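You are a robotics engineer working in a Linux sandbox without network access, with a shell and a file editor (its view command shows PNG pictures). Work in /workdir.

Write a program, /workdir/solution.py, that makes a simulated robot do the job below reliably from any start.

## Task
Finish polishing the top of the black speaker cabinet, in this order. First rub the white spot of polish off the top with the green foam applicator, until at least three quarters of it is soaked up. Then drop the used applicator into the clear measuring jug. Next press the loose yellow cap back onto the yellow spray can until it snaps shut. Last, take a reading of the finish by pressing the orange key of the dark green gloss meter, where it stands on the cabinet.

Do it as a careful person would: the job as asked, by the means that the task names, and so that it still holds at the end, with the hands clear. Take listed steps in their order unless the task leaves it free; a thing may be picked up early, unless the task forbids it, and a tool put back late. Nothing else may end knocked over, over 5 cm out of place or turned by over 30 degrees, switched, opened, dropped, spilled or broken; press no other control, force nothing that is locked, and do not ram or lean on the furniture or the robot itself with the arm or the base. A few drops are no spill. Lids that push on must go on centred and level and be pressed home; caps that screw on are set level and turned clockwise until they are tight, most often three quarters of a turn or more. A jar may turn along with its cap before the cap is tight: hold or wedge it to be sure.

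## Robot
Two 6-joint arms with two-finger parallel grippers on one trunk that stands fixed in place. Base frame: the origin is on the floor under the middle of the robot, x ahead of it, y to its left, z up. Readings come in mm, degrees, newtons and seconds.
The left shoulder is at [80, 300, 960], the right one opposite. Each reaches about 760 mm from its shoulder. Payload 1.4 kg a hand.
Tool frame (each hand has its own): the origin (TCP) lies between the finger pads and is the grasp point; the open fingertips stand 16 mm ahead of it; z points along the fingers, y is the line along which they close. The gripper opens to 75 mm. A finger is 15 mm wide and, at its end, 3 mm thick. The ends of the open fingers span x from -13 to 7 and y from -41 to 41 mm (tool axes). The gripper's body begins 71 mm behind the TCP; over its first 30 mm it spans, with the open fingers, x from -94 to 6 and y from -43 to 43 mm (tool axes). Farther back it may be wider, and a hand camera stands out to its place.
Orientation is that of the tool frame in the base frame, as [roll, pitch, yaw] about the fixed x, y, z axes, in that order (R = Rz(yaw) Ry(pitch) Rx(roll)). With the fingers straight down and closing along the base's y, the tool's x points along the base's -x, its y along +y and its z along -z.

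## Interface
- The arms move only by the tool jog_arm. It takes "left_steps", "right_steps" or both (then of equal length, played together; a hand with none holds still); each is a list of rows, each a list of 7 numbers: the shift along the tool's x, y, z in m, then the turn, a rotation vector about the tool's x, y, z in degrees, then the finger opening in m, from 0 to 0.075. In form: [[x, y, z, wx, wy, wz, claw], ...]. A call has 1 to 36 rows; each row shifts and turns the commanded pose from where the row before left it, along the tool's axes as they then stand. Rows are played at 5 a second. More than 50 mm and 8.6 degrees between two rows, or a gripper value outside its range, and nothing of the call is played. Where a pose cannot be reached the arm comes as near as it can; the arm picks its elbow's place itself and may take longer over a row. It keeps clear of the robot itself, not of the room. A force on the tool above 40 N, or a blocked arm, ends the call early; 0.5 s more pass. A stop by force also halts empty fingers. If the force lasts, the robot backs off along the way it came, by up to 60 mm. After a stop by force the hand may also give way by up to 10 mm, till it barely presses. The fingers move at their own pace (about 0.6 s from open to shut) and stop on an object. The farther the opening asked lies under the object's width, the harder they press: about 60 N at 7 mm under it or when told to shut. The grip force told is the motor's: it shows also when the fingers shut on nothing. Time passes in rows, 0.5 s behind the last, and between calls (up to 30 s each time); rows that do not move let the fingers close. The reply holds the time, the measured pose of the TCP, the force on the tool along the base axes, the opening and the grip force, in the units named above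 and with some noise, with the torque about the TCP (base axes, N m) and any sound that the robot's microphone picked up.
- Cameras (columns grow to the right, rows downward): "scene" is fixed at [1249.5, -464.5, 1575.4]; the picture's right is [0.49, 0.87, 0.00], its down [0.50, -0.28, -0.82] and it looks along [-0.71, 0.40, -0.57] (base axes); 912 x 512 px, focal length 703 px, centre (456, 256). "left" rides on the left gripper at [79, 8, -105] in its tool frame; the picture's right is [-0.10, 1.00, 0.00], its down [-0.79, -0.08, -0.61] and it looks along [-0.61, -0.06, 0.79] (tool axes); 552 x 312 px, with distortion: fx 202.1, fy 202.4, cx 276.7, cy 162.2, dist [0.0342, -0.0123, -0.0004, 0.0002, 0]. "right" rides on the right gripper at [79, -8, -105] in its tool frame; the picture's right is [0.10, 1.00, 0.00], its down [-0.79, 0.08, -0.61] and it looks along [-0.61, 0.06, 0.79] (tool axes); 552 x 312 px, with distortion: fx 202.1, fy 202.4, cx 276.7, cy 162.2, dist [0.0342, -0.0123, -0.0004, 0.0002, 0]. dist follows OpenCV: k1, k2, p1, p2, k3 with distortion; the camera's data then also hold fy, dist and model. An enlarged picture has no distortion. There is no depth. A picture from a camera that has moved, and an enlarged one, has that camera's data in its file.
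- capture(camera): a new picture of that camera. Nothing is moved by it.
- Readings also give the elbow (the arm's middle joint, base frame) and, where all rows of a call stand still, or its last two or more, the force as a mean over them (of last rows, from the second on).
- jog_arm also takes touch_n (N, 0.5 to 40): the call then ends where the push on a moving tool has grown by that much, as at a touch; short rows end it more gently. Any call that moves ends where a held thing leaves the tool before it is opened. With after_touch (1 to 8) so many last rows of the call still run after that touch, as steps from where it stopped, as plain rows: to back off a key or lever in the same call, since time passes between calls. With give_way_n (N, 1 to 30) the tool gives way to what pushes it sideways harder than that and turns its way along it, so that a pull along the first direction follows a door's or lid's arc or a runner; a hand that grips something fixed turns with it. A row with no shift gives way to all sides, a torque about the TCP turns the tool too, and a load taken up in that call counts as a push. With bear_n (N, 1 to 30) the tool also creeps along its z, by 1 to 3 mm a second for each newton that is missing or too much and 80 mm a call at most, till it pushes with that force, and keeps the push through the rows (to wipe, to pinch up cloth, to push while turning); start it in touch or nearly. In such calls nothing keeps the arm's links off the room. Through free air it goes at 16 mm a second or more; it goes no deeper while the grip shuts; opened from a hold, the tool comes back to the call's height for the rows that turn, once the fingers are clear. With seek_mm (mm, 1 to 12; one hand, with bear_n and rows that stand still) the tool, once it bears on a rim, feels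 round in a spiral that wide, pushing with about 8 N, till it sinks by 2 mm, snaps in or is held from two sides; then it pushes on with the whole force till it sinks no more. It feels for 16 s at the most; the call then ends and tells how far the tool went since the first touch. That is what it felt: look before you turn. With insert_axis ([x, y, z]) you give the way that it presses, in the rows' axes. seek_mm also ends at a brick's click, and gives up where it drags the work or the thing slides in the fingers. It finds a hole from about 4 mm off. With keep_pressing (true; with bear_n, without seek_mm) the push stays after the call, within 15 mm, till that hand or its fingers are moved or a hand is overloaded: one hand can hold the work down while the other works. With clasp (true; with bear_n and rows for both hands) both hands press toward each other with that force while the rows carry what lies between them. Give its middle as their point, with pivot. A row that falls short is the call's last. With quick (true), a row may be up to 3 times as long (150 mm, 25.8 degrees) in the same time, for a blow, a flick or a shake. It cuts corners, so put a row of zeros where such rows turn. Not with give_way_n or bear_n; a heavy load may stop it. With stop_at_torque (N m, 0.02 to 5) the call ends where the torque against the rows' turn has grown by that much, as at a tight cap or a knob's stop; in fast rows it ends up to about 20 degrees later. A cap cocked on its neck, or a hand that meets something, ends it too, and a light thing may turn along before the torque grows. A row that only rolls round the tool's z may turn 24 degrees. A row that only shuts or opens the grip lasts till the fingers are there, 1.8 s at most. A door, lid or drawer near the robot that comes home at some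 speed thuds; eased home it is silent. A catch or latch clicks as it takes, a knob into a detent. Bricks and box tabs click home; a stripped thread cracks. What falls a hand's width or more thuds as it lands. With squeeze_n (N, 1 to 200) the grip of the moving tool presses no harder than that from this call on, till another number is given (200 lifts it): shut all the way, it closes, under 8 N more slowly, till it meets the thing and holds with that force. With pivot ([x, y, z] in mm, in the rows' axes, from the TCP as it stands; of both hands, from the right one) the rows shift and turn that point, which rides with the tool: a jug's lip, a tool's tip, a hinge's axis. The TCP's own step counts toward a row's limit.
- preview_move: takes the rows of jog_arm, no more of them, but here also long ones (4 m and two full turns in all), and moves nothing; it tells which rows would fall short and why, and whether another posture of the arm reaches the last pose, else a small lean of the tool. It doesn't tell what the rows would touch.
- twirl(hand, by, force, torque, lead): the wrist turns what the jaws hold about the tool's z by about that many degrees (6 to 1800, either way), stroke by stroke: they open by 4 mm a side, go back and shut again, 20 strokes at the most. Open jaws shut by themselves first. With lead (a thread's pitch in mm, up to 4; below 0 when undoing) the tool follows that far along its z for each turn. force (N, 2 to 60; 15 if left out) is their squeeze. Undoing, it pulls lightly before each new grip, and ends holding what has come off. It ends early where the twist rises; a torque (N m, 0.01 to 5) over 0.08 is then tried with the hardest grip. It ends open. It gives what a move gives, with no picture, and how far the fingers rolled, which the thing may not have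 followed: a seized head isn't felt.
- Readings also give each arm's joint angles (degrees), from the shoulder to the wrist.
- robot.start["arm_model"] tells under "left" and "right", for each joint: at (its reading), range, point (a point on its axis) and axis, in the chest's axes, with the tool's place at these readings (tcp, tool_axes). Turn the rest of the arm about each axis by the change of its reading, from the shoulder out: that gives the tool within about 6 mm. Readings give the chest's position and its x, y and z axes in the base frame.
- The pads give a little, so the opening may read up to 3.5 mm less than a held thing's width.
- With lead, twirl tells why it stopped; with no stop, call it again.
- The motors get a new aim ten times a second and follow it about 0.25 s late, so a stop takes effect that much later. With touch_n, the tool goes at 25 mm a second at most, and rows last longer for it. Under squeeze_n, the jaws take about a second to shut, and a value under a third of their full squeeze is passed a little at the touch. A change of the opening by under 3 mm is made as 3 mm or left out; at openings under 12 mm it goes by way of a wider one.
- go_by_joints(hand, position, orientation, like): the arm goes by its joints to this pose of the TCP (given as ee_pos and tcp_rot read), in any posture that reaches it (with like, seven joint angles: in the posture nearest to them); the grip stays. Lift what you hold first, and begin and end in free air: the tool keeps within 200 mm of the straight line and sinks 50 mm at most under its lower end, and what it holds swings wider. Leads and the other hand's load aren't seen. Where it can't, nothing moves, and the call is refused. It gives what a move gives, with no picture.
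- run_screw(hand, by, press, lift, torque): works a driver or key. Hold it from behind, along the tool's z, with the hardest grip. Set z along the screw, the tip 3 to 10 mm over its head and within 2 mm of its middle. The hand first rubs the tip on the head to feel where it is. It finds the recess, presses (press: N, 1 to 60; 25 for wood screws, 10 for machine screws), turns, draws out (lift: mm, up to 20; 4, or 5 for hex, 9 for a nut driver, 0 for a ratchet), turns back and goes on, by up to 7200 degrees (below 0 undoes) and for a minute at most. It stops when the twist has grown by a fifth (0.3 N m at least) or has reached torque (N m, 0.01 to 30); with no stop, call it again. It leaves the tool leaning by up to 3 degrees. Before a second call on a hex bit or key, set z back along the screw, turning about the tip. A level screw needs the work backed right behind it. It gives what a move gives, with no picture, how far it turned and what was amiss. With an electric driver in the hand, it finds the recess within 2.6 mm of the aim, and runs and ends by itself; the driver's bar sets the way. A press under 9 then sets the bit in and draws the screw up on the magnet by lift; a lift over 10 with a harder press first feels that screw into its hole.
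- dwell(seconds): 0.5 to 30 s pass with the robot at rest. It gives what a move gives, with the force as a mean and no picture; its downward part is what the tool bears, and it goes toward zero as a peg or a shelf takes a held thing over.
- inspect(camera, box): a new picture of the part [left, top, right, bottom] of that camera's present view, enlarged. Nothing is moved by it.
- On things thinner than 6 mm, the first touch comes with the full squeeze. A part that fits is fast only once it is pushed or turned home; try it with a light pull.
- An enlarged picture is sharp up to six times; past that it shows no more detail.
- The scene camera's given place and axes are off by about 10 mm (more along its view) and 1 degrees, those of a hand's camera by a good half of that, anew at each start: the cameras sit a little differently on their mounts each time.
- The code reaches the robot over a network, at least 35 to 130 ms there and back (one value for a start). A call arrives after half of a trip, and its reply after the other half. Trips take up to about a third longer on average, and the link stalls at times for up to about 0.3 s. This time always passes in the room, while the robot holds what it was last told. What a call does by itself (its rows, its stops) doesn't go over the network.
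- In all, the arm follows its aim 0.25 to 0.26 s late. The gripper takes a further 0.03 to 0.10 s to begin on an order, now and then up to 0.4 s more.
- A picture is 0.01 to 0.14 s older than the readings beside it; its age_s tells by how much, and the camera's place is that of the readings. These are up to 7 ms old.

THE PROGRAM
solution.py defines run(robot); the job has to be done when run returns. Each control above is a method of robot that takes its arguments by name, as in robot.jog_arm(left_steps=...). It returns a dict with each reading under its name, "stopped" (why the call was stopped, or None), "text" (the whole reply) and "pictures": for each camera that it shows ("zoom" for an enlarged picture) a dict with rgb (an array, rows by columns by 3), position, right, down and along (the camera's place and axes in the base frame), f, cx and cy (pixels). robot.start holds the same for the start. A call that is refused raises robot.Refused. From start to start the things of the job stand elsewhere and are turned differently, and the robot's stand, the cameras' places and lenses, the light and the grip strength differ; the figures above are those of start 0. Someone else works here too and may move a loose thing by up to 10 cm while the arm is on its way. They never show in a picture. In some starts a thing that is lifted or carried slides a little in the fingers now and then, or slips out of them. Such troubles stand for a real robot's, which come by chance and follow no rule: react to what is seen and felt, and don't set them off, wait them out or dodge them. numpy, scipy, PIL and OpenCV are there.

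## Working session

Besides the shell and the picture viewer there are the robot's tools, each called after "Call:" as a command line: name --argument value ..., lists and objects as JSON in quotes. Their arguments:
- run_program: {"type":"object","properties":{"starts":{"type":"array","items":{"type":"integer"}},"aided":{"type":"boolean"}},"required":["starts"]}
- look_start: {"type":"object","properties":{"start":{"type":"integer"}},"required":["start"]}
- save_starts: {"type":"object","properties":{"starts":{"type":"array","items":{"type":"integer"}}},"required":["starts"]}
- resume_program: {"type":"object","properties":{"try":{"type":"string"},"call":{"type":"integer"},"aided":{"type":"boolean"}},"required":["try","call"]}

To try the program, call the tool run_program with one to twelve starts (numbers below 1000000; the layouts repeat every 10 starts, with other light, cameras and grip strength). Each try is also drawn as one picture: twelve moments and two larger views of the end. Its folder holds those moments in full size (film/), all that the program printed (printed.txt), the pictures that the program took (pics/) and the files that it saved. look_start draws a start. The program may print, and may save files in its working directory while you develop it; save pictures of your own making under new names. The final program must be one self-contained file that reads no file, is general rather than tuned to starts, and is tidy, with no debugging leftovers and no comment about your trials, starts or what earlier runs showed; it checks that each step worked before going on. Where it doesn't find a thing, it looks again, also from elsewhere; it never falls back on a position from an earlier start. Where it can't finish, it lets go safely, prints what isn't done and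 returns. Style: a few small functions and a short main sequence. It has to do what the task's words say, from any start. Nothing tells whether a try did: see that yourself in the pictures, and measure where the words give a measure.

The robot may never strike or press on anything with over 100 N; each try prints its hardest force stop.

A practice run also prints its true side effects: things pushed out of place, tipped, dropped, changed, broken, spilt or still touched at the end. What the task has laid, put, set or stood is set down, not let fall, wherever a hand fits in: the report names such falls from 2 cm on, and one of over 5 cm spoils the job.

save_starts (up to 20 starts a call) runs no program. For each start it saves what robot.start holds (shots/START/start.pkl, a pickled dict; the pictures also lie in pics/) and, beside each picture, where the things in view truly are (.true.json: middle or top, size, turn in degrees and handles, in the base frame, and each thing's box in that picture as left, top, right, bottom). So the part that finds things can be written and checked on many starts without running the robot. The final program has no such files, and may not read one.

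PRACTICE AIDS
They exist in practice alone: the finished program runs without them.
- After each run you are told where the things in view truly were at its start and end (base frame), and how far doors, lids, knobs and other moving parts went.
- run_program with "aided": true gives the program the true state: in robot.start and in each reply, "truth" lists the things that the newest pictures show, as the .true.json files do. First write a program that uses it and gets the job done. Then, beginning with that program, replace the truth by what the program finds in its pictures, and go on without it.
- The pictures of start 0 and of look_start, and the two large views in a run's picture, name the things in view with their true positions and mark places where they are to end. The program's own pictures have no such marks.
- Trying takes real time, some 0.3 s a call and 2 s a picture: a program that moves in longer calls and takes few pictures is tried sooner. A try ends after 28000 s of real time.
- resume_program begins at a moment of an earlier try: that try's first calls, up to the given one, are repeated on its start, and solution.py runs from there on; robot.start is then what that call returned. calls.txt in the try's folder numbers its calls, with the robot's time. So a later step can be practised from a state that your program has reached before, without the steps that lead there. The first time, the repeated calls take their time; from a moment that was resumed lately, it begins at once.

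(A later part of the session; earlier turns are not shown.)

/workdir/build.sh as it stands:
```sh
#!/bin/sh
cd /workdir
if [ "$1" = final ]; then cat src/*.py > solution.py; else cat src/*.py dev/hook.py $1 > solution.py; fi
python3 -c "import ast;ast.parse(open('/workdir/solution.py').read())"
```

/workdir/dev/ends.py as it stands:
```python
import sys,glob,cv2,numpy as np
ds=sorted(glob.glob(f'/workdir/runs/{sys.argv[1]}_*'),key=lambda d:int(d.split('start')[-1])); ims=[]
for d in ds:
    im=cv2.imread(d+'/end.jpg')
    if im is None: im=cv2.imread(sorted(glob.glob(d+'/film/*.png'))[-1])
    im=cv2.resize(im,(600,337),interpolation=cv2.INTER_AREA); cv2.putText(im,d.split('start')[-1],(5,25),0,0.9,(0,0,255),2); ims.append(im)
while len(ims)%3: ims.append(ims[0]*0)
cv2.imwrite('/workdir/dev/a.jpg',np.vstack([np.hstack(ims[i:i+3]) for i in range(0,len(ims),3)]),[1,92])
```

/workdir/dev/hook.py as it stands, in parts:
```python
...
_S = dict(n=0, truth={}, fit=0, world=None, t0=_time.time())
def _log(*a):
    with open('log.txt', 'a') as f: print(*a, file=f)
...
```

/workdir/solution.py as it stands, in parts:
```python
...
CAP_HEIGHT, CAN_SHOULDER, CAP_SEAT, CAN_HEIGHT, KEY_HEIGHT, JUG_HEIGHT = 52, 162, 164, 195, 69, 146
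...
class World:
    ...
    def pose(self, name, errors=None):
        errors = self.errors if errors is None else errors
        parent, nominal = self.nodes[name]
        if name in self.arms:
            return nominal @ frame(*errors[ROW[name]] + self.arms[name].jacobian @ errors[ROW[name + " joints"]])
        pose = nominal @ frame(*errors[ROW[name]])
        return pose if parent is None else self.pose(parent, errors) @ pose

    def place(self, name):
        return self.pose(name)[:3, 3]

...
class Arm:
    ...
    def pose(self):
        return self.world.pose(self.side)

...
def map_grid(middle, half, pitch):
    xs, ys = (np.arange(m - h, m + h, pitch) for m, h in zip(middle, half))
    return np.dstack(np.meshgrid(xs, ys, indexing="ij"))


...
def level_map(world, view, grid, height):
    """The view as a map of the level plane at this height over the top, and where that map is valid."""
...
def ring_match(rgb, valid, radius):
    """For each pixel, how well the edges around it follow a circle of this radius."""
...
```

Call:
run_program --starts '[31410,41421,51732,62233,72444,82645,92826,103007,113168,123319,133464,143605]'

```text
start 31410: the program ran to its end; ended at 180 s after 145 calls; force stops 0; side effects: none; picture: runs/023_start31410/film.png
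truly, at the start (base frame, mm): green foam applicator middle [546.0, 131.0, 767.0]; measuring jug middle [540.0, 265.0, 823.0], turned 90.0 degrees; furniture polish can middle [498.0, -219.0, 847.0], turned -78.0 degrees; orange meter key middle [573.0, -130.0, 816.0], slid to -0.0 (shut 0.0, open 3.0); masking disc middle [543.0, 378.0, 747.0], turned 127.0 degrees; masking disc middle [542.0, 171.0, 747.0], turned 90.0 degrees; lid middle [600.0, -240.0, 776.0], turned 90.0 degrees; gloss meter middle [540.0, -130.0, 781.0], turned 90.0 degrees; masked speaker cabinet middle [542.0, 255.0, 584.0], turned 90.0 degrees; masking disc middle [543.0, 584.0, 747.0], turned 164.0 degrees
truly, at the end (base frame, mm): green foam applicator middle [547.0, 260.0, 802.0]; measuring jug middle [540.0, 265.0, 823.0], turned 90.0 degrees; furniture polish can middle [498.0, -219.0, 847.0], turned -78.0 degrees; orange meter key middle [573.0, -130.0, 816.0], slid to -0.0 (shut 0.0, open 3.0); lid middle [498.0, -219.0, 940.0], turned 73.0 degrees; gloss meter middle [540.0, -130.0, 781.0], turned 90.0 degrees; masking disc middle [542.0, 171.0, 747.0], turned 90.0 degrees; masking disc middle [543.0, 378.0, 747.0], turned 127.0 degrees; masking disc middle [543.0, 584.0, 747.0], turned 164.0 degrees
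truly, parts that move: orange meter key slides from 0 (shut) to 3 (open) mm: -0 at the start, -0 to 3 on the way, -0 at the end
All four steps are done.

start 41421: the program ran to its end; ended at 197 s after 161 calls; force stops 0; side effects: none; picture: runs/023_start41421/film.png
truly, at the start (base frame, mm): green foam applicator middle [540.0, 220.0, 767.0]; measuring jug middle [540.0, 365.0, 823.0], turned 90.0 degrees; furniture polish can middle [466.0, -117.0, 847.0], turned -106.0 degrees; orange meter key middle [573.0, -30.0, 816.0], slid to -0.0 (shut 0.0, open 3.0); masking disc middle [542.0, 271.0, 747.0], turned 90.0 degrees; masking disc middle [543.0, 478.0, 747.0], turned 127.0 degrees; lid middle [600.0, -140.0, 776.0], turned 90.0 degrees; gloss meter middle [540.0, -30.0, 781.0], turned 90.0 degrees; masked speaker cabinet middle [542.0, 355.0, 584.0], turned 90.0 degrees; masking disc middle [543.0, 684.0, 747.0], turned 164.0 degrees
truly, at the end (base frame, mm): green foam applicator middle [537.0, 344.0, 802.0]; measuring jug middle [540.0, 365.0, 823.0], turned 90.0 degrees; furniture polish can middle [466.0, -117.0, 847.0], turned -106.0 degrees; orange meter key middle [573.0, -30.0, 816.0], slid to -0.0 (shut 0.0, open 3.0); lid middle [466.0, -117.0, 940.0], turned 92.0 degrees; gloss meter middle [540.0, -30.0, 781.0], turned 90.0 degrees; masking disc middle [543.0, 271.0, 747.0], turned 90.0 degrees; masking disc middle [543.0, 478.0, 747.0], turned 127.0 degrees
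truly, parts that move: orange meter key slides from 0 (shut) to 3 (open) mm: -0 at the start, -0 to 3 on the way, -0 at the end
All four steps are done.

start 51732: the program ran to its end; ended at 185 s after 149 calls; force stops 0; side effects: none; picture: runs/023_start51732/film.png
truly, at the start (base frame, mm): green foam applicator middle [533.0, 127.0, 767.0]; measuring jug middle [540.0, 265.0, 823.0], turned 90.0 degrees; furniture polish can middle [476.0, -214.0, 847.0], turned -1.0 degrees; orange meter key middle [573.0, -130.0, 816.0], slid to -0.0 (shut 0.0, open 3.0); masking disc middle [543.0, 378.0, 747.0], turned 127.0 degrees; lid middle [600.0, -240.0, 776.0], turned 90.0 degrees; masking disc middle [542.0, 171.0, 747.0], turned 90.0 degrees; gloss meter middle [540.0, -130.0, 781.0], turned 90.0 degrees; masked speaker cabinet middle [542.0, 255.0, 584.0], turned 90.0 degrees; masking disc middle [543.0, 584.0, 747.0], turned 164.0 degrees
truly, at the end (base frame, mm): green foam applicator middle [538.0, 254.0, 802.0]; measuring jug middle [540.0, 265.0, 823.0], turned 90.0 degrees; furniture polish can middle [476.0, -214.0, 847.0], turned 0.0 degrees; orange meter key middle [573.0, -130.0, 816.0], slid to -0.0 (shut 0.0, open 3.0); lid middle [476.0, -214.0, 940.0], turned 84.0 degrees; gloss meter middle [540.0, -130.0, 781.0], turned 90.0 degrees; masking disc middle [543.0, 171.0, 747.0], turned 90.0 degrees; masking disc middle [543.0, 378.0, 747.0], turned 127.0 degrees; masking disc middle [543.0, 584.0, 747.0], turned 164.0 degrees
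truly, parts that move: orange meter key slides from 0 (shut) to 3 (open) mm: -0 at the start, -0 to 3 on the way, -0 at the end
All four steps are done.

start 62233: the program ran to its end; ended at 204 s after 155 calls; force stops 0; side effects: none; picture: runs/023_start62233/film.png
truly, at the start (base frame, mm): green foam applicator middle [590.0, 120.0, 767.0]; measuring jug middle [590.0, 265.0, 823.0], turned 90.0 degrees; furniture polish can middle [511.0, -203.0, 847.0], turned -103.0 degrees; orange meter key middle [623.0, -130.0, 816.0], slid to -0.0 (shut 0.0, open 3.0); masking disc middle [593.0, 378.0, 747.0], turned 127.0 degrees; masking disc middle [592.0, 171.0, 747.0], turned 90.0 degrees; gloss meter middle [590.0, -130.0, 781.0], turned 90.0 degrees; lid middle [650.0, -240.0, 776.0], turned 90.0 degrees; masked speaker cabinet middle [592.0, 255.0, 584.0], turned 90.0 degrees; masking disc middle [593.0, 584.0, 747.0], turned 164.0 degrees
truly, at the end (base frame, mm): green foam applicator middle [589.0, 252.0, 802.0]; measuring jug middle [590.0, 265.0, 823.0], turned 90.0 degrees; furniture polish can middle [512.0, -203.0, 847.0], turned -103.0 degrees; orange meter key middle [623.0, -130.0, 816.0], slid to -0.0 (shut 0.0, open 3.0); lid middle [512.0, -203.0, 940.0], turned 89.0 degrees; gloss meter middle [590.0, -130.0, 781.0], turned 90.0 degrees; masking disc middle [593.0, 171.0, 747.0], turned 90.0 degrees; masking disc middle [593.0, 378.0, 747.0], turned 127.0 degrees; masking disc middle [593.0, 584.0, 747.0], turned 164.0 degrees
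truly, parts that move: orange meter key slides from 0 (shut) to 3 (open) mm: -0 at the start, -0 to 3 on the way, -0 at the end
All four steps are done.

start 72444: the program ran to its end; ended at 192 s after 157 calls; force stops 0; side effects: none; picture: runs/023_start72444/film.png
truly, at the start (base frame, mm): green foam applicator middle [540.0, 170.0, 767.0]; measuring jug middle [540.0, 315.0, 823.0], turned 90.0 degrees; furniture polish can middle [501.0, -167.0, 847.0], turned 98.0 degrees; orange meter key middle [573.0, -80.0, 816.0], slid to -0.0 (shut 0.0, open 3.0); masking disc middle [542.0, 221.0, 747.0], turned 90.0 degrees; masking disc middle [543.0, 428.0, 747.0], turned 127.0 degrees; lid middle [600.0, -190.0, 776.0], turned 90.0 degrees; gloss meter middle [540.0, -80.0, 781.0], turned 90.0 degrees; masked speaker cabinet middle [542.0, 305.0, 584.0], turned 90.0 degrees; masking disc middle [543.0, 634.0, 747.0], turned 164.0 degrees
truly, at the end (base frame, mm): green foam applicator middle [537.0, 300.0, 802.0]; measuring jug middle [540.0, 315.0, 823.0], turned 90.0 degrees; furniture polish can middle [501.0, -168.0, 847.0], turned 98.0 degrees; orange meter key middle [573.0, -80.0, 816.0], slid to -0.0 (shut 0.0, open 3.0); lid middle [501.0, -168.0, 940.0], turned 77.0 degrees; gloss meter middle [540.0, -80.0, 781.0], turned 90.0 degrees; masking disc middle [543.0, 221.0, 747.0], turned 90.0 degrees; masking disc middle [543.0, 428.0, 747.0], turned 127.0 degrees
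truly, parts that move: orange meter key slides from 0 (shut) to 3 (open) mm: -0 at the start, -0 to 3 on the way, -0 at the end
All four steps are done.

start 82645: the program ran to its end; ended at 203 s after 161 calls; force stops 0; side effects: none; picture: runs/023_start82645/film.png
truly, at the start (base frame, mm): green foam applicator middle [540.0, 170.0, 767.0]; measuring jug middle [540.0, 315.0, 823.0], turned 90.0 degrees; furniture polish can middle [504.0, -184.0, 847.0], turned -32.0 degrees; orange meter key middle [573.0, -80.0, 816.0], slid to -0.0 (shut 0.0, open 3.0); masking disc middle [542.0, 221.0, 747.0], turned 90.0 degrees; masking disc middle [543.0, 428.0, 747.0], turned 127.0 degrees; lid middle [600.0, -190.0, 776.0], turned 90.0 degrees; gloss meter middle [540.0, -80.0, 781.0], turned 90.0 degrees; masked speaker cabinet middle [542.0, 305.0, 584.0], turned 90.0 degrees; masking disc middle [543.0, 634.0, 747.0], turned 164.0 degrees
truly, at the end (base frame, mm): green foam applicator middle [536.0, 294.0, 802.0]; measuring jug middle [540.0, 315.0, 823.0], turned 90.0 degrees; furniture polish can middle [504.0, -184.0, 847.0], turned -32.0 degrees; orange meter key middle [573.0, -80.0, 816.0], slid to -0.0 (shut 0.0, open 3.0); lid middle [504.0, -184.0, 940.0], turned 69.0 degrees; gloss meter middle [540.0, -80.0, 781.0], turned 90.0 degrees; masking disc middle [543.0, 221.0, 747.0], turned 90.0 degrees; masking disc middle [543.0, 428.0, 747.0], turned 127.0 degrees
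truly, parts that move: orange meter key slides from 0 (shut) to 3 (open) mm: -0 at the start, -0 to 3 on the way, -0 at the end
All four steps are done.

start 92826: the program ran to its end; ended at 230 s after 178 calls; force stops 0; side effects: none; picture: runs/023_start92826/film.png
truly, at the start (base frame, mm): green foam applicator middle [490.0, 120.0, 767.0]; measuring jug middle [490.0, 265.0, 823.0], turned 90.0 degrees; furniture polish can middle [409.0, -261.0, 847.0], turned -86.0 degrees; orange meter key middle [523.0, -130.0, 816.0], slid to -0.0 (shut 0.0, open 3.0); lid middle [550.0, -240.0, 776.0], turned 90.0 degrees; gloss meter middle [490.0, -130.0, 781.0], turned 90.0 degrees; masking disc middle [493.0, 378.0, 747.0], turned 127.0 degrees; masking disc middle [492.0, 171.0, 747.0], turned 90.0 degrees; masked speaker cabinet middle [492.0, 255.0, 584.0], turned 90.0 degrees; masking disc middle [493.0, 584.0, 747.0], turned 164.0 degrees
truly, at the end (base frame, mm): green foam applicator middle [486.0, 250.0, 802.0]; measuring jug middle [490.0, 265.0, 823.0], turned 90.0 degrees; furniture polish can middle [409.0, -261.0, 847.0], turned -86.0 degrees; orange meter key middle [523.0, -130.0, 816.0], slid to -0.0 (shut 0.0, open 3.0); lid middle [409.0, -261.0, 940.0], turned 116.0 degrees; gloss meter middle [490.0, -130.0, 781.0], turned 90.0 degrees; masking disc middle [492.0, 171.0, 747.0], turned 90.0 degrees; masking disc middle [493.0, 378.0, 747.0], turned 127.0 degrees; masking disc middle [493.0, 584.0, 747.0], turned 164.0 degrees
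truly, parts that move: orange meter key slides from 0 (shut) to 3 (open) mm: -0 at the start, -0 to 3 on the way, -0 at the end
Setback: the jug is not to be seen
All four steps are done.

start 103007: the program ran to its end; ended at 198 s after 158 calls; force stops 0; side effects: none; picture: runs/023_start103007/film.png
truly, at the start (base frame, mm): green foam applicator middle [540.0, 220.0, 767.0]; measuring jug middle [540.0, 365.0, 823.0], turned 90.0 degrees; furniture polish can middle [480.0, -104.0, 847.0], turned -8.0 degrees; orange meter key middle [573.0, -30.0, 816.0], slid to -0.0 (shut 0.0, open 3.0); masking disc middle [542.0, 271.0, 747.0], turned 90.0 degrees; masking disc middle [543.0, 478.0, 747.0], turned 127.0 degrees; lid middle [600.0, -140.0, 776.0], turned 90.0 degrees; gloss meter middle [540.0, -30.0, 781.0], turned 90.0 degrees; masked speaker cabinet middle [542.0, 355.0, 584.0], turned 90.0 degrees; masking disc middle [543.0, 684.0, 747.0], turned 164.0 degrees
truly, at the end (base frame, mm): green foam applicator middle [539.0, 341.0, 802.0]; measuring jug middle [540.0, 365.0, 823.0], turned 90.0 degrees; furniture polish can middle [481.0, -104.0, 847.0], turned -9.0 degrees; orange meter key middle [573.0, -30.0, 816.0], slid to -0.0 (shut 0.0, open 3.0); lid middle [481.0, -104.0, 940.0], turned 101.0 degrees; gloss meter middle [540.0, -30.0, 781.0], turned 90.0 degrees; masking disc middle [543.0, 271.0, 747.0], turned 90.0 degrees; masking disc middle [543.0, 478.0, 747.0], turned 127.0 degrees
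truly, parts that move: orange meter key slides from 0 (shut) to 3 (open) mm: -0 at the start, -0 to 3 on the way, -0 at the end
All four steps are done.

start 113168: the program ran to its end; ended at 200 s after 152 calls; force stops 0; side effects: none; picture: runs/023_start113168/film.png
truly, at the start (base frame, mm): green foam applicator middle [590.0, 170.0, 767.0]; measuring jug middle [590.0, 315.0, 823.0], turned 90.0 degrees; furniture polish can middle [537.0, -201.0, 847.0], turned 145.0 degrees; orange meter key middle [623.0, -80.0, 816.0], slid to -0.0 (shut 0.0, open 3.0); masking disc middle [592.0, 221.0, 747.0], turned 90.0 degrees; masking disc middle [593.0, 428.0, 747.0], turned 127.0 degrees; lid middle [650.0, -190.0, 776.0], turned 90.0 degrees; gloss meter middle [590.0, -80.0, 781.0], turned 90.0 degrees; masked speaker cabinet middle [592.0, 305.0, 584.0], turned 90.0 degrees; masking disc middle [593.0, 634.0, 747.0], turned 164.0 degrees
truly, at the end (base frame, mm): green foam applicator middle [590.0, 299.0, 802.0]; measuring jug middle [590.0, 315.0, 823.0], turned 90.0 degrees; furniture polish can middle [537.0, -201.0, 847.0], turned 145.0 degrees; orange meter key middle [623.0, -80.0, 816.0], slid to -0.0 (shut 0.0, open 3.0); lid middle [537.0, -201.0, 940.0], turned 66.0 degrees; gloss meter middle [590.0, -80.0, 781.0], turned 90.0 degrees; masking disc middle [593.0, 221.0, 747.0], turned 90.0 degrees; masking disc middle [593.0, 428.0, 747.0], turned 127.0 degrees
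truly, parts that move: orange meter key slides from 0 (shut) to 3 (open) mm: -0 at the start, -0 to 3 on the way, -0 at the end
All four steps are done.

start 123319: the program ran to its end; ended at 186 s after 142 calls; force stops 0; side effects: none; picture: runs/023_start123319/film.png
truly, at the start (base frame, mm): green foam applicator middle [540.0, 170.0, 767.0]; measuring jug middle [540.0, 315.0, 823.0], turned 90.0 degrees; furniture polish can middle [462.0, -159.0, 847.0], turned 20.0 degrees; orange meter key middle [573.0, -80.0, 816.0], slid to -0.0 (shut 0.0, open 3.0); masking disc middle [542.0, 221.0, 747.0], turned 90.0 degrees; masking disc middle [543.0, 428.0, 747.0], turned 127.0 degrees; lid middle [600.0, -190.0, 776.0], turned 90.0 degrees; gloss meter middle [540.0, -80.0, 781.0], turned 90.0 degrees; masked speaker cabinet middle [542.0, 305.0, 584.0], turned 90.0 degrees; masking disc middle [543.0, 634.0, 747.0], turned 164.0 degrees
truly, at the end (base frame, mm): green foam applicator middle [539.0, 300.0, 802.0]; measuring jug middle [540.0, 315.0, 823.0], turned 90.0 degrees; furniture polish can middle [463.0, -160.0, 847.0], turned 20.0 degrees; orange meter key middle [573.0, -80.0, 816.0], slid to -0.0 (shut 0.0, open 3.0); lid middle [463.0, -160.0, 940.0], turned 93.0 degrees; gloss meter middle [540.0, -80.0, 781.0], turned 90.0 degrees; masking disc middle [542.0, 221.0, 747.0], turned 90.0 degrees; masking disc middle [543.0, 428.0, 747.0], turned 127.0 degrees
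truly, parts that move: orange meter key slides from 0 (shut) to 3 (open) mm: -0 at the start, -0 to 3 on the way, -0 at the end
All four steps are done.

start 133464: the program ran to its end; ended at 197 s after 153 calls; force stops 0; side effects: none; picture: runs/023_start133464/film.png
truly, at the start (base frame, mm): green foam applicator middle [540.0, 170.0, 767.0]; measuring jug middle [540.0, 315.0, 823.0], turned 90.0 degrees; furniture polish can middle [501.0, -167.0, 847.0], turned 98.0 degrees; orange meter key middle [573.0, -80.0, 816.0], slid to -0.0 (shut 0.0, open 3.0); masking disc middle [542.0, 221.0, 747.0], turned 90.0 degrees; masking disc middle [543.0, 428.0, 747.0], turned 127.0 degrees; lid middle [600.0, -190.0, 776.0], turned 90.0 degrees; gloss meter middle [540.0, -80.0, 781.0], turned 90.0 degrees; masked speaker cabinet middle [542.0, 305.0, 584.0], turned 90.0 degrees; masking disc middle [543.0, 634.0, 747.0], turned 164.0 degrees
truly, at the end (base frame, mm): green foam applicator middle [541.0, 296.0, 802.0]; measuring jug middle [540.0, 315.0, 823.0], turned 90.0 degrees; furniture polish can middle [501.0, -168.0, 847.0], turned 98.0 degrees; orange meter key middle [573.0, -80.0, 816.0], slid to -0.0 (shut 0.0, open 3.0); lid middle [501.0, -168.0, 940.0], turned 78.0 degrees; gloss meter middle [540.0, -80.0, 781.0], turned 90.0 degrees; masking disc middle [542.0, 221.0, 747.0], turned 90.0 degrees; masking disc middle [543.0, 428.0, 747.0], turned 127.0 degrees
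truly, parts that move: orange meter key slides from 0 (shut) to 3 (open) mm: -0 at the start, -0 to 3 on the way, -0 at the end
All four steps are done.

start 143605: the program ran to its end; ended at 187 s after 151 calls; force stops 0; side effects: none; picture: runs/023_start143605/film.png
truly, at the start (base frame, mm): green foam applicator middle [540.0, 170.0, 767.0]; measuring jug middle [540.0, 315.0, 823.0], turned 90.0 degrees; furniture polish can middle [504.0, -184.0, 847.0], turned -32.0 degrees; orange meter key middle [573.0, -80.0, 816.0], slid to -0.0 (shut 0.0, open 3.0); masking disc middle [542.0, 221.0, 747.0], turned 90.0 degrees; masking disc middle [543.0, 428.0, 747.0], turned 127.0 degrees; lid middle [600.0, -190.0, 776.0], turned 90.0 degrees; gloss meter middle [540.0, -80.0, 781.0], turned 90.0 degrees; masked speaker cabinet middle [542.0, 305.0, 584.0], turned 90.0 degrees; masking disc middle [543.0, 634.0, 747.0], turned 164.0 degrees
truly, at the end (base frame, mm): green foam applicator middle [534.0, 298.0, 802.0]; measuring jug middle [540.0, 315.0, 823.0], turned 90.0 degrees; furniture polish can middle [504.0, -184.0, 847.0], turned -32.0 degrees; orange meter key middle [573.0, -80.0, 816.0], slid to -0.0 (shut 0.0, open 3.0); lid middle [504.0, -184.0, 940.0], turned 70.0 degrees; gloss meter middle [540.0, -80.0, 781.0], turned 90.0 degrees; masking disc middle [542.0, 221.0, 747.0], turned 90.0 degrees; masking disc middle [543.0, 428.0, 747.0], turned 127.0 degrees
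truly, parts that move: orange meter key slides from 0 (shut) to 3 (open) mm: -0 at the start, -0 to 3 on the way, -0 at the end
All four steps are done.
```

```bash
cd /workdir && python3 dev/ends.py 023; cp dev/a.jpg dev/b.jpg; ls runs/023_start92826 runs/023_start92826/film; ls runs/023_start92826/pics | tr '\n' ' ' | cut -c1-1800; sed -n 45,80p runs/023_start92826/calls.txt | cut -c1-110
```

```text
runs/023_start92826:
calls.txt
film
film.png
pics
printed.txt
solution.py

runs/023_start92826/film:
00_0s.png
01_14s.png
02_35s.png
03_55s.png
04_76s.png
05_91s.png
06_121s.png
07_136s.png
08_163s.png
09_181s.png
10_213s.png
11_230s.png
000_left.json 000_left.png 000_right.json 000_right.png 000_scene.json 000_scene.png 001_zoom.json 001_zoom.png 002_zoom.json 002_zoom.png 003_zoom.json 003_zoom.png 004_zoom.json 004_zoom.png 011_zoom.json 011_zoom.png 012_zoom.json 012_zoom.png 013_zoom.json 013_zoom.png 014_zoom.json 014_zoom.png 015_zoom.json 015_zoom.png 019_zoom.json 019_zoom.png 020_zoom.json 020_zoom.png 021_zoom.json 021_zoom.png 022_zoom.json 022_zoom.png 029_zoom.json 029_zoom.png 030_zoom.json 030_zoom.png 031_zoom.json 031_zoom.png 032_zoom.json 032_zoom.png 037_zoom.json 037_zoom.png 038_zoom.json 038_zoom.png 039_zoom.json 039_zoom.png 040_zoom.json 040_zoom.png 058_zoom.json 058_zoom.png 059_zoom.json 059_zoom.png 060_zoom.json 060_zoom.png 061_zoom.json 061_zoom.png 062_zoom.json 062_zoom.png 063_zoom.json 063_zoom.png 064_zoom.json 064_zoom.png 065_zoom.json 065_zoom.png 066_zoom.json 066_zoom.png 072_zoom.json 072_zoom.png 073_zoom.json 073_zoom.png 074_zoom.json 074_zoom.png 075_zoom.json 075_zoom.png 085_zoom.json 085_zoom.png 086_zoom.json 086_zoom.png 087_zoom.json 087_zoom.png 088_zoom.json 088_zoom.png 089_zoom.json 089_zoom.png 090_zoom.json 090_zoom.png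 091_zoom.json 091_zoom.png 094_zoom.json 094_zoom.png 095_zoom.json 095_zoom.png 096_zoom.json 096_zoom.png 097_zoom.json 097_zoom.png 105_zoom.json 105_zoom.png 106_zoom.json 106_zoom.png 107_zoom.json 107_zoom.png 108_zoom.json 108_zoom.png 114_zoom.json 114_zoom.png 115_zoom.json 115_zoom.png 116_zoom.json 116_zoom.png 117_zoom.json 117_zoom.png 128_zoom.json 128_zoom.png 129_zoom.json 129_zoom.png 130_zoom.json 130_zoom.png 131_zoom.json 131_zoom.png 138_zoom.json 138_zoom.png 139_zoom.json 139_zoom.png 140_zoom.json 140_zoom.png 141_zoom.json 141_zoom.png 146_zoom.json 146_zoom.png 147_zoom.json 147_zoom.png 148_zoom.json 
45 75.0 s jog_arm
46 76.2 s jog_arm
47 78.6 s jog_arm
48 78.8 s inspect
49 78.9 s inspect
50 80.0 s inspect
51 80.1 s inspect
52 80.2 s inspect
53 80.4 s inspect
54 80.5 s inspect
55 80.7 s inspect
56 80.8 s inspect
57 84.7 s jog_arm
58 90.8 s jog_arm
59 92.0 s jog_arm
60 92.1 s inspect
61 92.2 s inspect
62 92.4 s inspect
63 92.5 s inspect
64 95.6 s dwell
65 96.5 s jog_arm
66 97.3 s jog_arm
67 98.5 s jog_arm
68 99.5 s jog_arm
69 101.5 s jog_arm
70 109.9 s jog_arm
71 110.0 s inspect
72 110.2 s inspect
73 110.3 s inspect
74 111.6 s inspect
75 111.8 s inspect
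76 111.9 s inspect
77 112.1 s inspect
78 120.8 s jog_arm
79 120.9 s inspect
80 121.1 s inspect[ WARN:0@0.022] global loadsave.cpp:275 findDecoder imread_('/workdir/runs/023_start31410/end.jpg'): can't open/read file: check file path/integrity
[ WARN:0@0.034] global loadsave.cpp:275 findDecoder imread_('/workdir/runs/023_start41421/end.jpg'): can't open/read file: check file path/integrity
[ WARN:0@0.046] global loadsave.cpp:275 findDecoder imread_('/workdir/runs/023_start51732/end.jpg'): can't open/read file: check file path/integrity
[ WARN:0@0.057] global loadsave.cpp:275 findDecoder imread_('/workdir/runs/023_start62233/end.jpg'): can't open/read file: check file path/integrity
[ WARN:0@0.067] global loadsave.cpp:275 findDecoder imread_('/workdir/runs/023_start72444/end.jpg'): can't open/read file: check file path/integrity
[ WARN:0@0.078] global loadsave.cpp:275 findDecoder imread_('/workdir/runs/023_start82645/end.jpg'): can't open/read file: check file path/integrity
[ WARN:0@0.089] global loadsave.cpp:275 findDecoder imread_('/workdir/runs/023_start92826/end.jpg'): can't open/read file: check file path/integrity
[ WARN:0@0.100] global loadsave.cpp:275 findDecoder imread_('/workdir/runs/023_start103007/end.jpg'): can't open/read file: check file path/integrity
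[ WARN:0@0.111] global loadsave.cpp:275 findDecoder imread_('/workdir/runs/023_start113168/end.jpg'): can't open/read file: check file path/integrity
[ WARN:0@0.122] global loadsave.cpp:275 findDecoder imread_('/workdir/runs/023_start123319/end.jpg'): can't open/read file: check file path/integrity
[ WARN:0@0.133] global loadsave.cpp:275 findDecoder imread_('/workdir/runs/023_start133464/end.jpg'): can't open/read file: check file path/integrity
[ WARN:0@0.144] global loadsave.cpp:275 findDecoder imread_('/workdir/runs/023_start143605/end.jpg'): can't open/read file: check file path/integrity
```

View /workdir/dev/b.jpg

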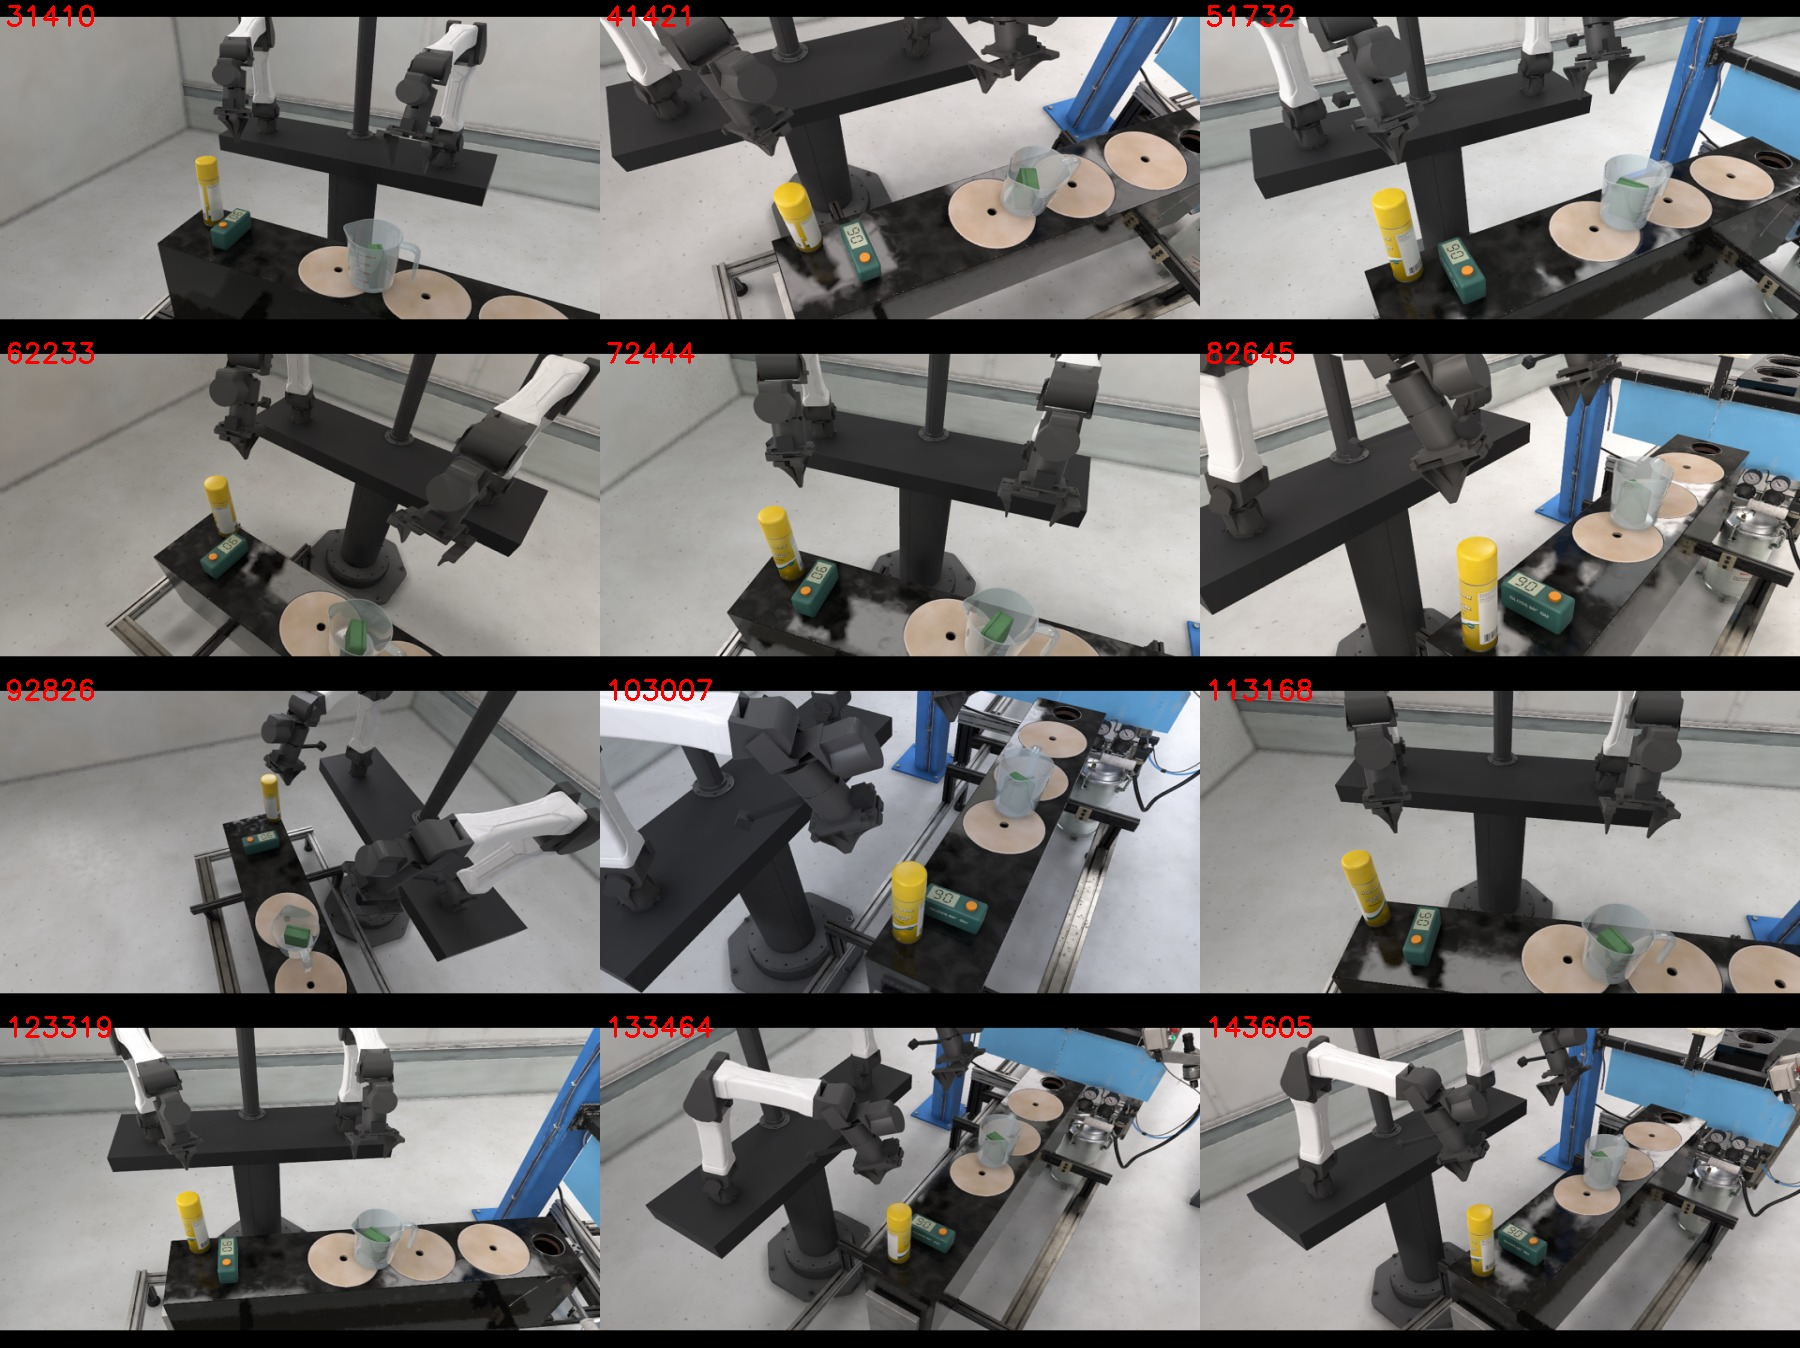

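```bash
cd /workdir && python3 - <<'EOF'
import cv2,numpy as np
d='runs/023_start92826/pics/'
ims=[cv2.resize(cv2.imread(d+f'{n:03d}_zoom.png'),(640,360),interpolation=cv2.INTER_AREA) for n in (74,75,96,97)]
cv2.imwrite('dev/a.jpg',np.vstack([np.hstack(ims[:2]),np.hstack(ims[2:])]))
EOF
sed -n 78,100p runs/023_start92826/calls.txt | tr '\n' ';'
```

```text
78 120.8 s jog_arm;79 120.9 s inspect;80 121.1 s inspect;81 121.2 s inspect;82 121.4 s inspect;83 125.6 s jog_arm;84 126.4 s jog_arm;85 127.6 s jog_arm;86 128.8 s jog_arm;87 136.0 s jog_arm;88 136.2 s inspect;89 136.3 s inspect;90 136.4 s inspect;91 136.6 s inspect;92 141.2 s jog_arm;93 142.2 s jog_arm;94 146.4 s jog_arm;95 149.4 s jog_arm;96 149.5 s inspect;97 149.7 s inspect;98 149.8 s inspect;99 150.0 s inspect;100 152.7 s jog_arm;
```

View /workdir/dev/a.jpg

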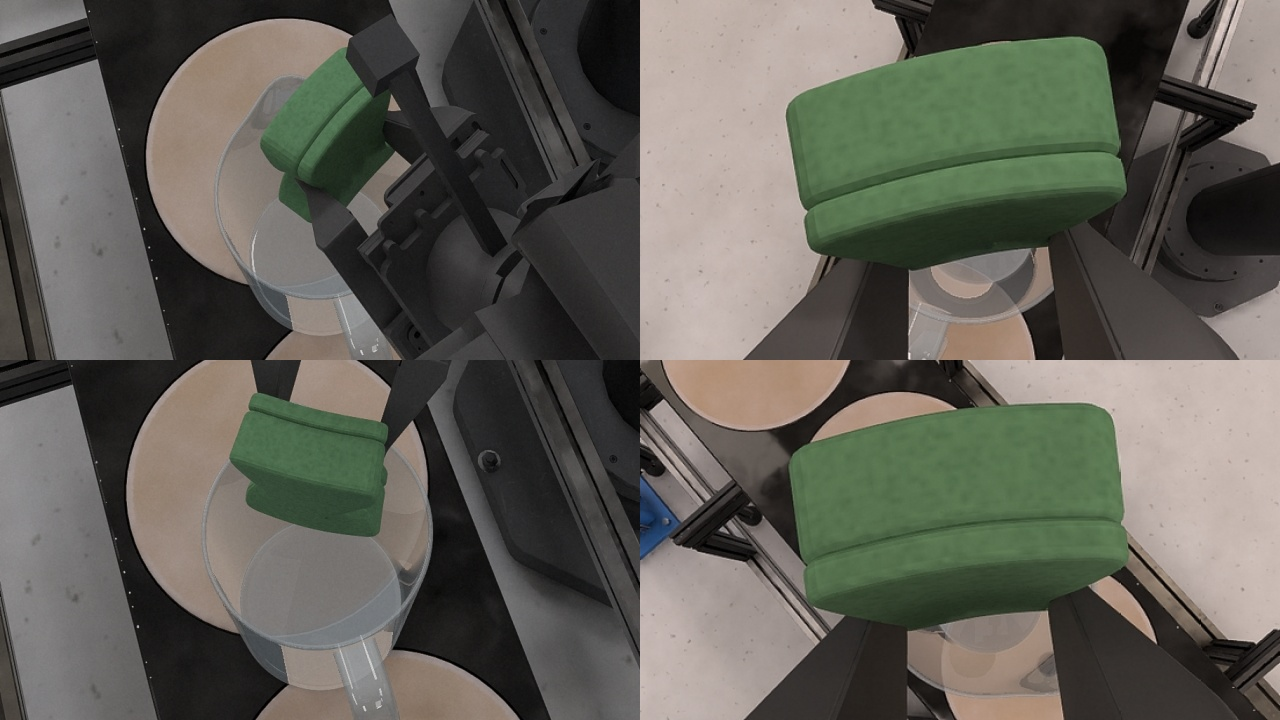

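```bash
cd /workdir && cp solution.py final_023.py && cat > dev/probe_jug.py <<'EOF'


_jug0 = locate_jug
def locate_jug(world, views):
    if 'jug' in world.nodes:
        grid = map_grid(world.place("jug"), (190, 190), 1.5)
        scores = [sum(weight * ring_match(*level_map(world, view, grid, height), radius / 1.5)
                      for radius, height, weight in ((59, JUG_HEIGHT - 1, 0.65), (47.5, 3, 0.35))) for view in views]
        scores = [ndimage.gaussian_filter(ndimage.maximum_filter(score, 3), 1) for score in scores]
        total = sum(score.clip(0) ** 2 for score in scores); d = np.linalg.norm(grid - world.place("jug")[:2], axis=2)
        out = []
        for m in (d < 8, d > 20):
            b = np.unravel_index((total * m).argmax(), total.shape)
            out.append('%.2f d=%d %s' % (total[b], d[b], ' '.join('%.2f' % s[b] for s in scores)))
        if any(a.load == 'applicator' and np.linalg.norm(a.pose[:2, 3] - world.place('jug')[:2]) < 70 for a in world.arms.values()):
            _log(f"{_S['n']:3d} JUG near:", out[0], '| far:', out[1])
    return _jug0(world, views)
def cap_can(world): pass
def take_reading(world): pass
EOF
./build.sh dev/probe_jug.py
```

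```text
(no output)
```

Call:
run_program --starts '[92826,6,234566,62233,82645,103007]' --aided true

```text
start 92826: the program ran to its end; ended at 145 s after 92 calls; force stops 0; side effects: none; picture: runs/024_start92826/film.png
truly, at the start (base frame, mm): green foam applicator middle [490.0, 120.0, 767.0]; measuring jug middle [490.0, 265.0, 823.0], turned 90.0 degrees; furniture polish can middle [409.0, -261.0, 847.0], turned -86.0 degrees; orange meter key middle [523.0, -130.0, 816.0], slid to -0.0 (shut 0.0, open 3.0); lid middle [550.0, -240.0, 776.0], turned 90.0 degrees; gloss meter middle [490.0, -130.0, 781.0], turned 90.0 degrees; masking disc middle [493.0, 378.0, 747.0], turned 127.0 degrees; masking disc middle [492.0, 171.0, 747.0], turned 90.0 degrees; masked speaker cabinet middle [492.0, 255.0, 584.0], turned 90.0 degrees; masking disc middle [493.0, 584.0, 747.0], turned 164.0 degrees
truly, at the end (base frame, mm): green foam applicator middle [487.0, 249.0, 802.0]; measuring jug middle [490.0, 265.0, 823.0], turned 90.0 degrees; furniture polish can middle [409.0, -261.0, 847.0], turned -86.0 degrees; orange meter key middle [523.0, -130.0, 816.0], slid to -0.0 (shut 0.0, open 3.0); gloss meter middle [490.0, -130.0, 781.0], turned 90.0 degrees; lid middle [550.0, -240.0, 776.0], turned 90.0 degrees; masking disc middle [492.0, 171.0, 747.0], turned 90.0 degrees; masking disc middle [493.0, 378.0, 747.0], turned 127.0 degrees; masking disc middle [493.0, 584.0, 747.0], turned 164.0 degrees
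truly, parts that move: orange meter key slides from 0 (shut) to 3 (open) mm: -0 at the start, -0 to -0 on the way, -0 at the end
Setback: the jug is not to be seen
All four steps are done.

start 6: the program ran to its end; ended at 118 s after 76 calls; force stops 0; side effects: none; picture: runs/024_start6/film.png
truly, at the start (base frame, mm): green foam applicator middle [490.0, 120.0, 767.0]; measuring jug middle [490.0, 265.0, 823.0], turned 90.0 degrees; furniture polish can middle [409.0, -261.0, 847.0], turned -86.0 degrees; orange meter key middle [523.0, -130.0, 816.0], slid to -0.0 (shut 0.0, open 3.0); lid middle [550.0, -240.0, 776.0], turned 90.0 degrees; gloss meter middle [490.0, -130.0, 781.0], turned 90.0 degrees; masking disc middle [493.0, 378.0, 747.0], turned 127.0 degrees; masking disc middle [492.0, 171.0, 747.0], turned 90.0 degrees; masked speaker cabinet middle [492.0, 255.0, 584.0], turned 90.0 degrees; masking disc middle [493.0, 584.0, 747.0], turned 164.0 degrees
truly, at the end (base frame, mm): green foam applicator middle [491.0, 246.0, 802.0]; measuring jug middle [490.0, 265.0, 823.0], turned 90.0 degrees; furniture polish can middle [409.0, -261.0, 847.0], turned -86.0 degrees; orange meter key middle [523.0, -130.0, 816.0], slid to -0.0 (shut 0.0, open 3.0); masking disc middle [492.0, 171.0, 747.0], turned 90.0 degrees; gloss meter middle [490.0, -130.0, 781.0], turned 90.0 degrees; masking disc middle [493.0, 378.0, 747.0], turned 127.0 degrees; lid middle [550.0, -240.0, 776.0], turned 90.0 degrees; masking disc middle [493.0, 584.0, 747.0], turned 164.0 degrees
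truly, parts that move: orange meter key slides from 0 (shut) to 3 (open) mm: -0 at the start, -0 to -0 on the way, -0 at the end
All four steps are done.

start 234566: the program ran to its end; ended at 109 s after 69 calls; force stops 0; side effects: none; picture: runs/024_start234566/film.png
truly, at the start (base frame, mm): green foam applicator middle [490.0, 120.0, 767.0]; measuring jug middle [490.0, 265.0, 823.0], turned 90.0 degrees; furniture polish can middle [409.0, -261.0, 847.0], turned -86.0 degrees; orange meter key middle [523.0, -130.0, 816.0], slid to -0.0 (shut 0.0, open 3.0); lid middle [550.0, -240.0, 776.0], turned 90.0 degrees; gloss meter middle [490.0, -130.0, 781.0], turned 90.0 degrees; masking disc middle [493.0, 378.0, 747.0], turned 127.0 degrees; masking disc middle [492.0, 171.0, 747.0], turned 90.0 degrees; masked speaker cabinet middle [492.0, 255.0, 584.0], turned 90.0 degrees; masking disc middle [493.0, 584.0, 747.0], turned 164.0 degrees
truly, at the end (base frame, mm): green foam applicator middle [488.0, 253.0, 802.0]; measuring jug middle [490.0, 265.0, 823.0], turned 90.0 degrees; furniture polish can middle [409.0, -261.0, 847.0], turned -86.0 degrees; orange meter key middle [523.0, -130.0, 816.0], slid to -0.0 (shut 0.0, open 3.0); gloss meter middle [490.0, -130.0, 781.0], turned 90.0 degrees; masking disc middle [492.0, 171.0, 747.0], turned 90.0 degrees; masking disc middle [493.0, 378.0, 747.0], turned 127.0 degrees; lid middle [550.0, -240.0, 776.0], turned 90.0 degrees; masking disc middle [493.0, 584.0, 747.0], turned 164.0 degrees
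truly, parts that move: orange meter key slides from 0 (shut) to 3 (open) mm: -0 at the start, -0 to -0 on the way, -0 at the end
All four steps are done.

start 62233: the program ran to its end; ended at 116 s after 70 calls; force stops 0; side effects: none; picture: runs/024_start62233/film.png
truly, at the start (base frame, mm): green foam applicator middle [590.0, 120.0, 767.0]; measuring jug middle [590.0, 265.0, 823.0], turned 90.0 degrees; furniture polish can middle [511.0, -203.0, 847.0], turned -103.0 degrees; orange meter key middle [623.0, -130.0, 816.0], slid to -0.0 (shut 0.0, open 3.0); masking disc middle [593.0, 378.0, 747.0], turned 127.0 degrees; masking disc middle [592.0, 171.0, 747.0], turned 90.0 degrees; gloss meter middle [590.0, -130.0, 781.0], turned 90.0 degrees; lid middle [650.0, -240.0, 776.0], turned 90.0 degrees; masked speaker cabinet middle [592.0, 255.0, 584.0], turned 90.0 degrees; masking disc middle [593.0, 584.0, 747.0], turned 164.0 degrees
truly, at the end (base frame, mm): green foam applicator middle [591.0, 252.0, 802.0]; measuring jug middle [590.0, 265.0, 823.0], turned 90.0 degrees; furniture polish can middle [511.0, -203.0, 847.0], turned -103.0 degrees; orange meter key middle [623.0, -130.0, 816.0], slid to -0.0 (shut 0.0, open 3.0); gloss meter middle [590.0, -130.0, 781.0], turned 90.0 degrees; lid middle [650.0, -240.0, 776.0], turned 90.0 degrees; masking disc middle [592.0, 171.0, 747.0], turned 90.0 degrees; masking disc middle [593.0, 378.0, 747.0], turned 127.0 degrees; masking disc middle [593.0, 584.0, 747.0], turned 164.0 degrees
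truly, parts that move: orange meter key slides from 0 (shut) to 3 (open) mm: -0 at the start, -0 to -0 on the way, -0 at the end
All four steps are done.

start 82645: the program ran to its end; ended at 114 s after 73 calls; force stops 0; side effects: none; picture: runs/024_start82645/film.png
truly, at the start (base frame, mm): green foam applicator middle [540.0, 170.0, 767.0]; measuring jug middle [540.0, 315.0, 823.0], turned 90.0 degrees; furniture polish can middle [504.0, -184.0, 847.0], turned -32.0 degrees; orange meter key middle [573.0, -80.0, 816.0], slid to -0.0 (shut 0.0, open 3.0); masking disc middle [542.0, 221.0, 747.0], turned 90.0 degrees; masking disc middle [543.0, 428.0, 747.0], turned 127.0 degrees; lid middle [600.0, -190.0, 776.0], turned 90.0 degrees; gloss meter middle [540.0, -80.0, 781.0], turned 90.0 degrees; masked speaker cabinet middle [542.0, 305.0, 584.0], turned 90.0 degrees; masking disc middle [543.0, 634.0, 747.0], turned 164.0 degrees
truly, at the end (base frame, mm): green foam applicator middle [540.0, 294.0, 802.0]; measuring jug middle [540.0, 315.0, 823.0], turned 90.0 degrees; furniture polish can middle [504.0, -184.0, 847.0], turned -32.0 degrees; orange meter key middle [573.0, -80.0, 816.0], slid to -0.0 (shut 0.0, open 3.0); gloss meter middle [540.0, -80.0, 781.0], turned 90.0 degrees; lid middle [600.0, -190.0, 776.0], turned 90.0 degrees; masking disc middle [543.0, 221.0, 747.0], turned 90.0 degrees; masking disc middle [543.0, 428.0, 747.0], turned 127.0 degrees
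truly, parts that move: orange meter key slides from 0 (shut) to 3 (open) mm: -0 at the start, -0 to -0 on the way, -0 at the end
All four steps are done.

start 103007: the program ran to its end; ended at 121 s after 79 calls; force stops 0; side effects: none; picture: runs/024_start103007/film.png
truly, at the start (base frame, mm): green foam applicator middle [540.0, 220.0, 767.0]; measuring jug middle [540.0, 365.0, 823.0], turned 90.0 degrees; furniture polish can middle [480.0, -104.0, 847.0], turned -8.0 degrees; orange meter key middle [573.0, -30.0, 816.0], slid to -0.0 (shut 0.0, open 3.0); masking disc middle [542.0, 271.0, 747.0], turned 90.0 degrees; masking disc middle [543.0, 478.0, 747.0], turned 127.0 degrees; lid middle [600.0, -140.0, 776.0], turned 90.0 degrees; gloss meter middle [540.0, -30.0, 781.0], turned 90.0 degrees; masked speaker cabinet middle [542.0, 355.0, 584.0], turned 90.0 degrees; masking disc middle [543.0, 684.0, 747.0], turned 164.0 degrees
truly, at the end (base frame, mm): green foam applicator middle [534.0, 341.0, 802.0]; measuring jug middle [540.0, 365.0, 823.0], turned 90.0 degrees; furniture polish can middle [480.0, -104.0, 847.0], turned -8.0 degrees; orange meter key middle [573.0, -30.0, 816.0], slid to -0.0 (shut 0.0, open 3.0); gloss meter middle [540.0, -30.0, 781.0], turned 90.0 degrees; lid middle [600.0, -140.0, 776.0], turned 90.0 degrees; masking disc middle [543.0, 271.0, 747.0], turned 90.0 degrees; masking disc middle [543.0, 478.0, 747.0], turned 127.0 degrees
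truly, parts that move: orange meter key slides from 0 (shut) to 3 (open) mm: -0 at the start, -0 to -0 on the way, -0 at the end
All four steps are done.
```

```bash
cd /workdir && for d in runs/024_*; do echo $d; grep -h -A1 "JUG" $d/log.txt | sed 's/LOOK.*| jug/ jug/' | grep -v '^--'; done; cp final_023.py solution.py
```

```text
runs/024_start103007
 63 JUG near: 0.44 d=2 0.43 0.08 0.50 0.10 | far: 0.11 d=20 0.23 0.04 0.24 0.03
 63  jug* 1 [3,-6,4] top 754.0
runs/024_start234566
 59 JUG near: 0.40 d=2 0.41 0.12 0.45 0.13 | far: 0.10 d=34 0.08 0.21 0.08 0.20
 59  jug* 1 [0,-8,8] top 758.4
runs/024_start6
 62 JUG near: 0.35 d=2 0.36 0.21 0.37 0.21 | far: 0.18 d=40 0.14 0.34 0.14 0.15
 62  jug* 1 [-4,-9,6] top 755.6
runs/024_start62233
 58 JUG near: 0.33 d=2 0.38 0.13 0.39 0.13 | far: 0.21 d=38 0.05 0.35 0.06 0.29
 58  jug* 1 [-1,2,5] top 755.2
runs/024_start82645
 62 JUG near: 0.65 d=1 0.51 0.12 0.60 0.13 | far: 0.17 d=98 0.30 0.05 0.28 0.03
 62  jug* 1 [-18,-1,6] top 755.8
runs/024_start92826
 62 JUG near: 0.19 d=3 0.27 0.14 0.28 0.15 | far: 0.14 d=56 0.25 0.06 0.26 0.05
 62  jug 0 [-10,-4,8] top 757.8
 81 JUG near: 0.61 d=1 0.53 0.12 0.55 0.13 | far: 0.13 d=20 0.25 0.05 0.25 0.04
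 81  jug* 1 [-9,-5,9] top 758.5
```

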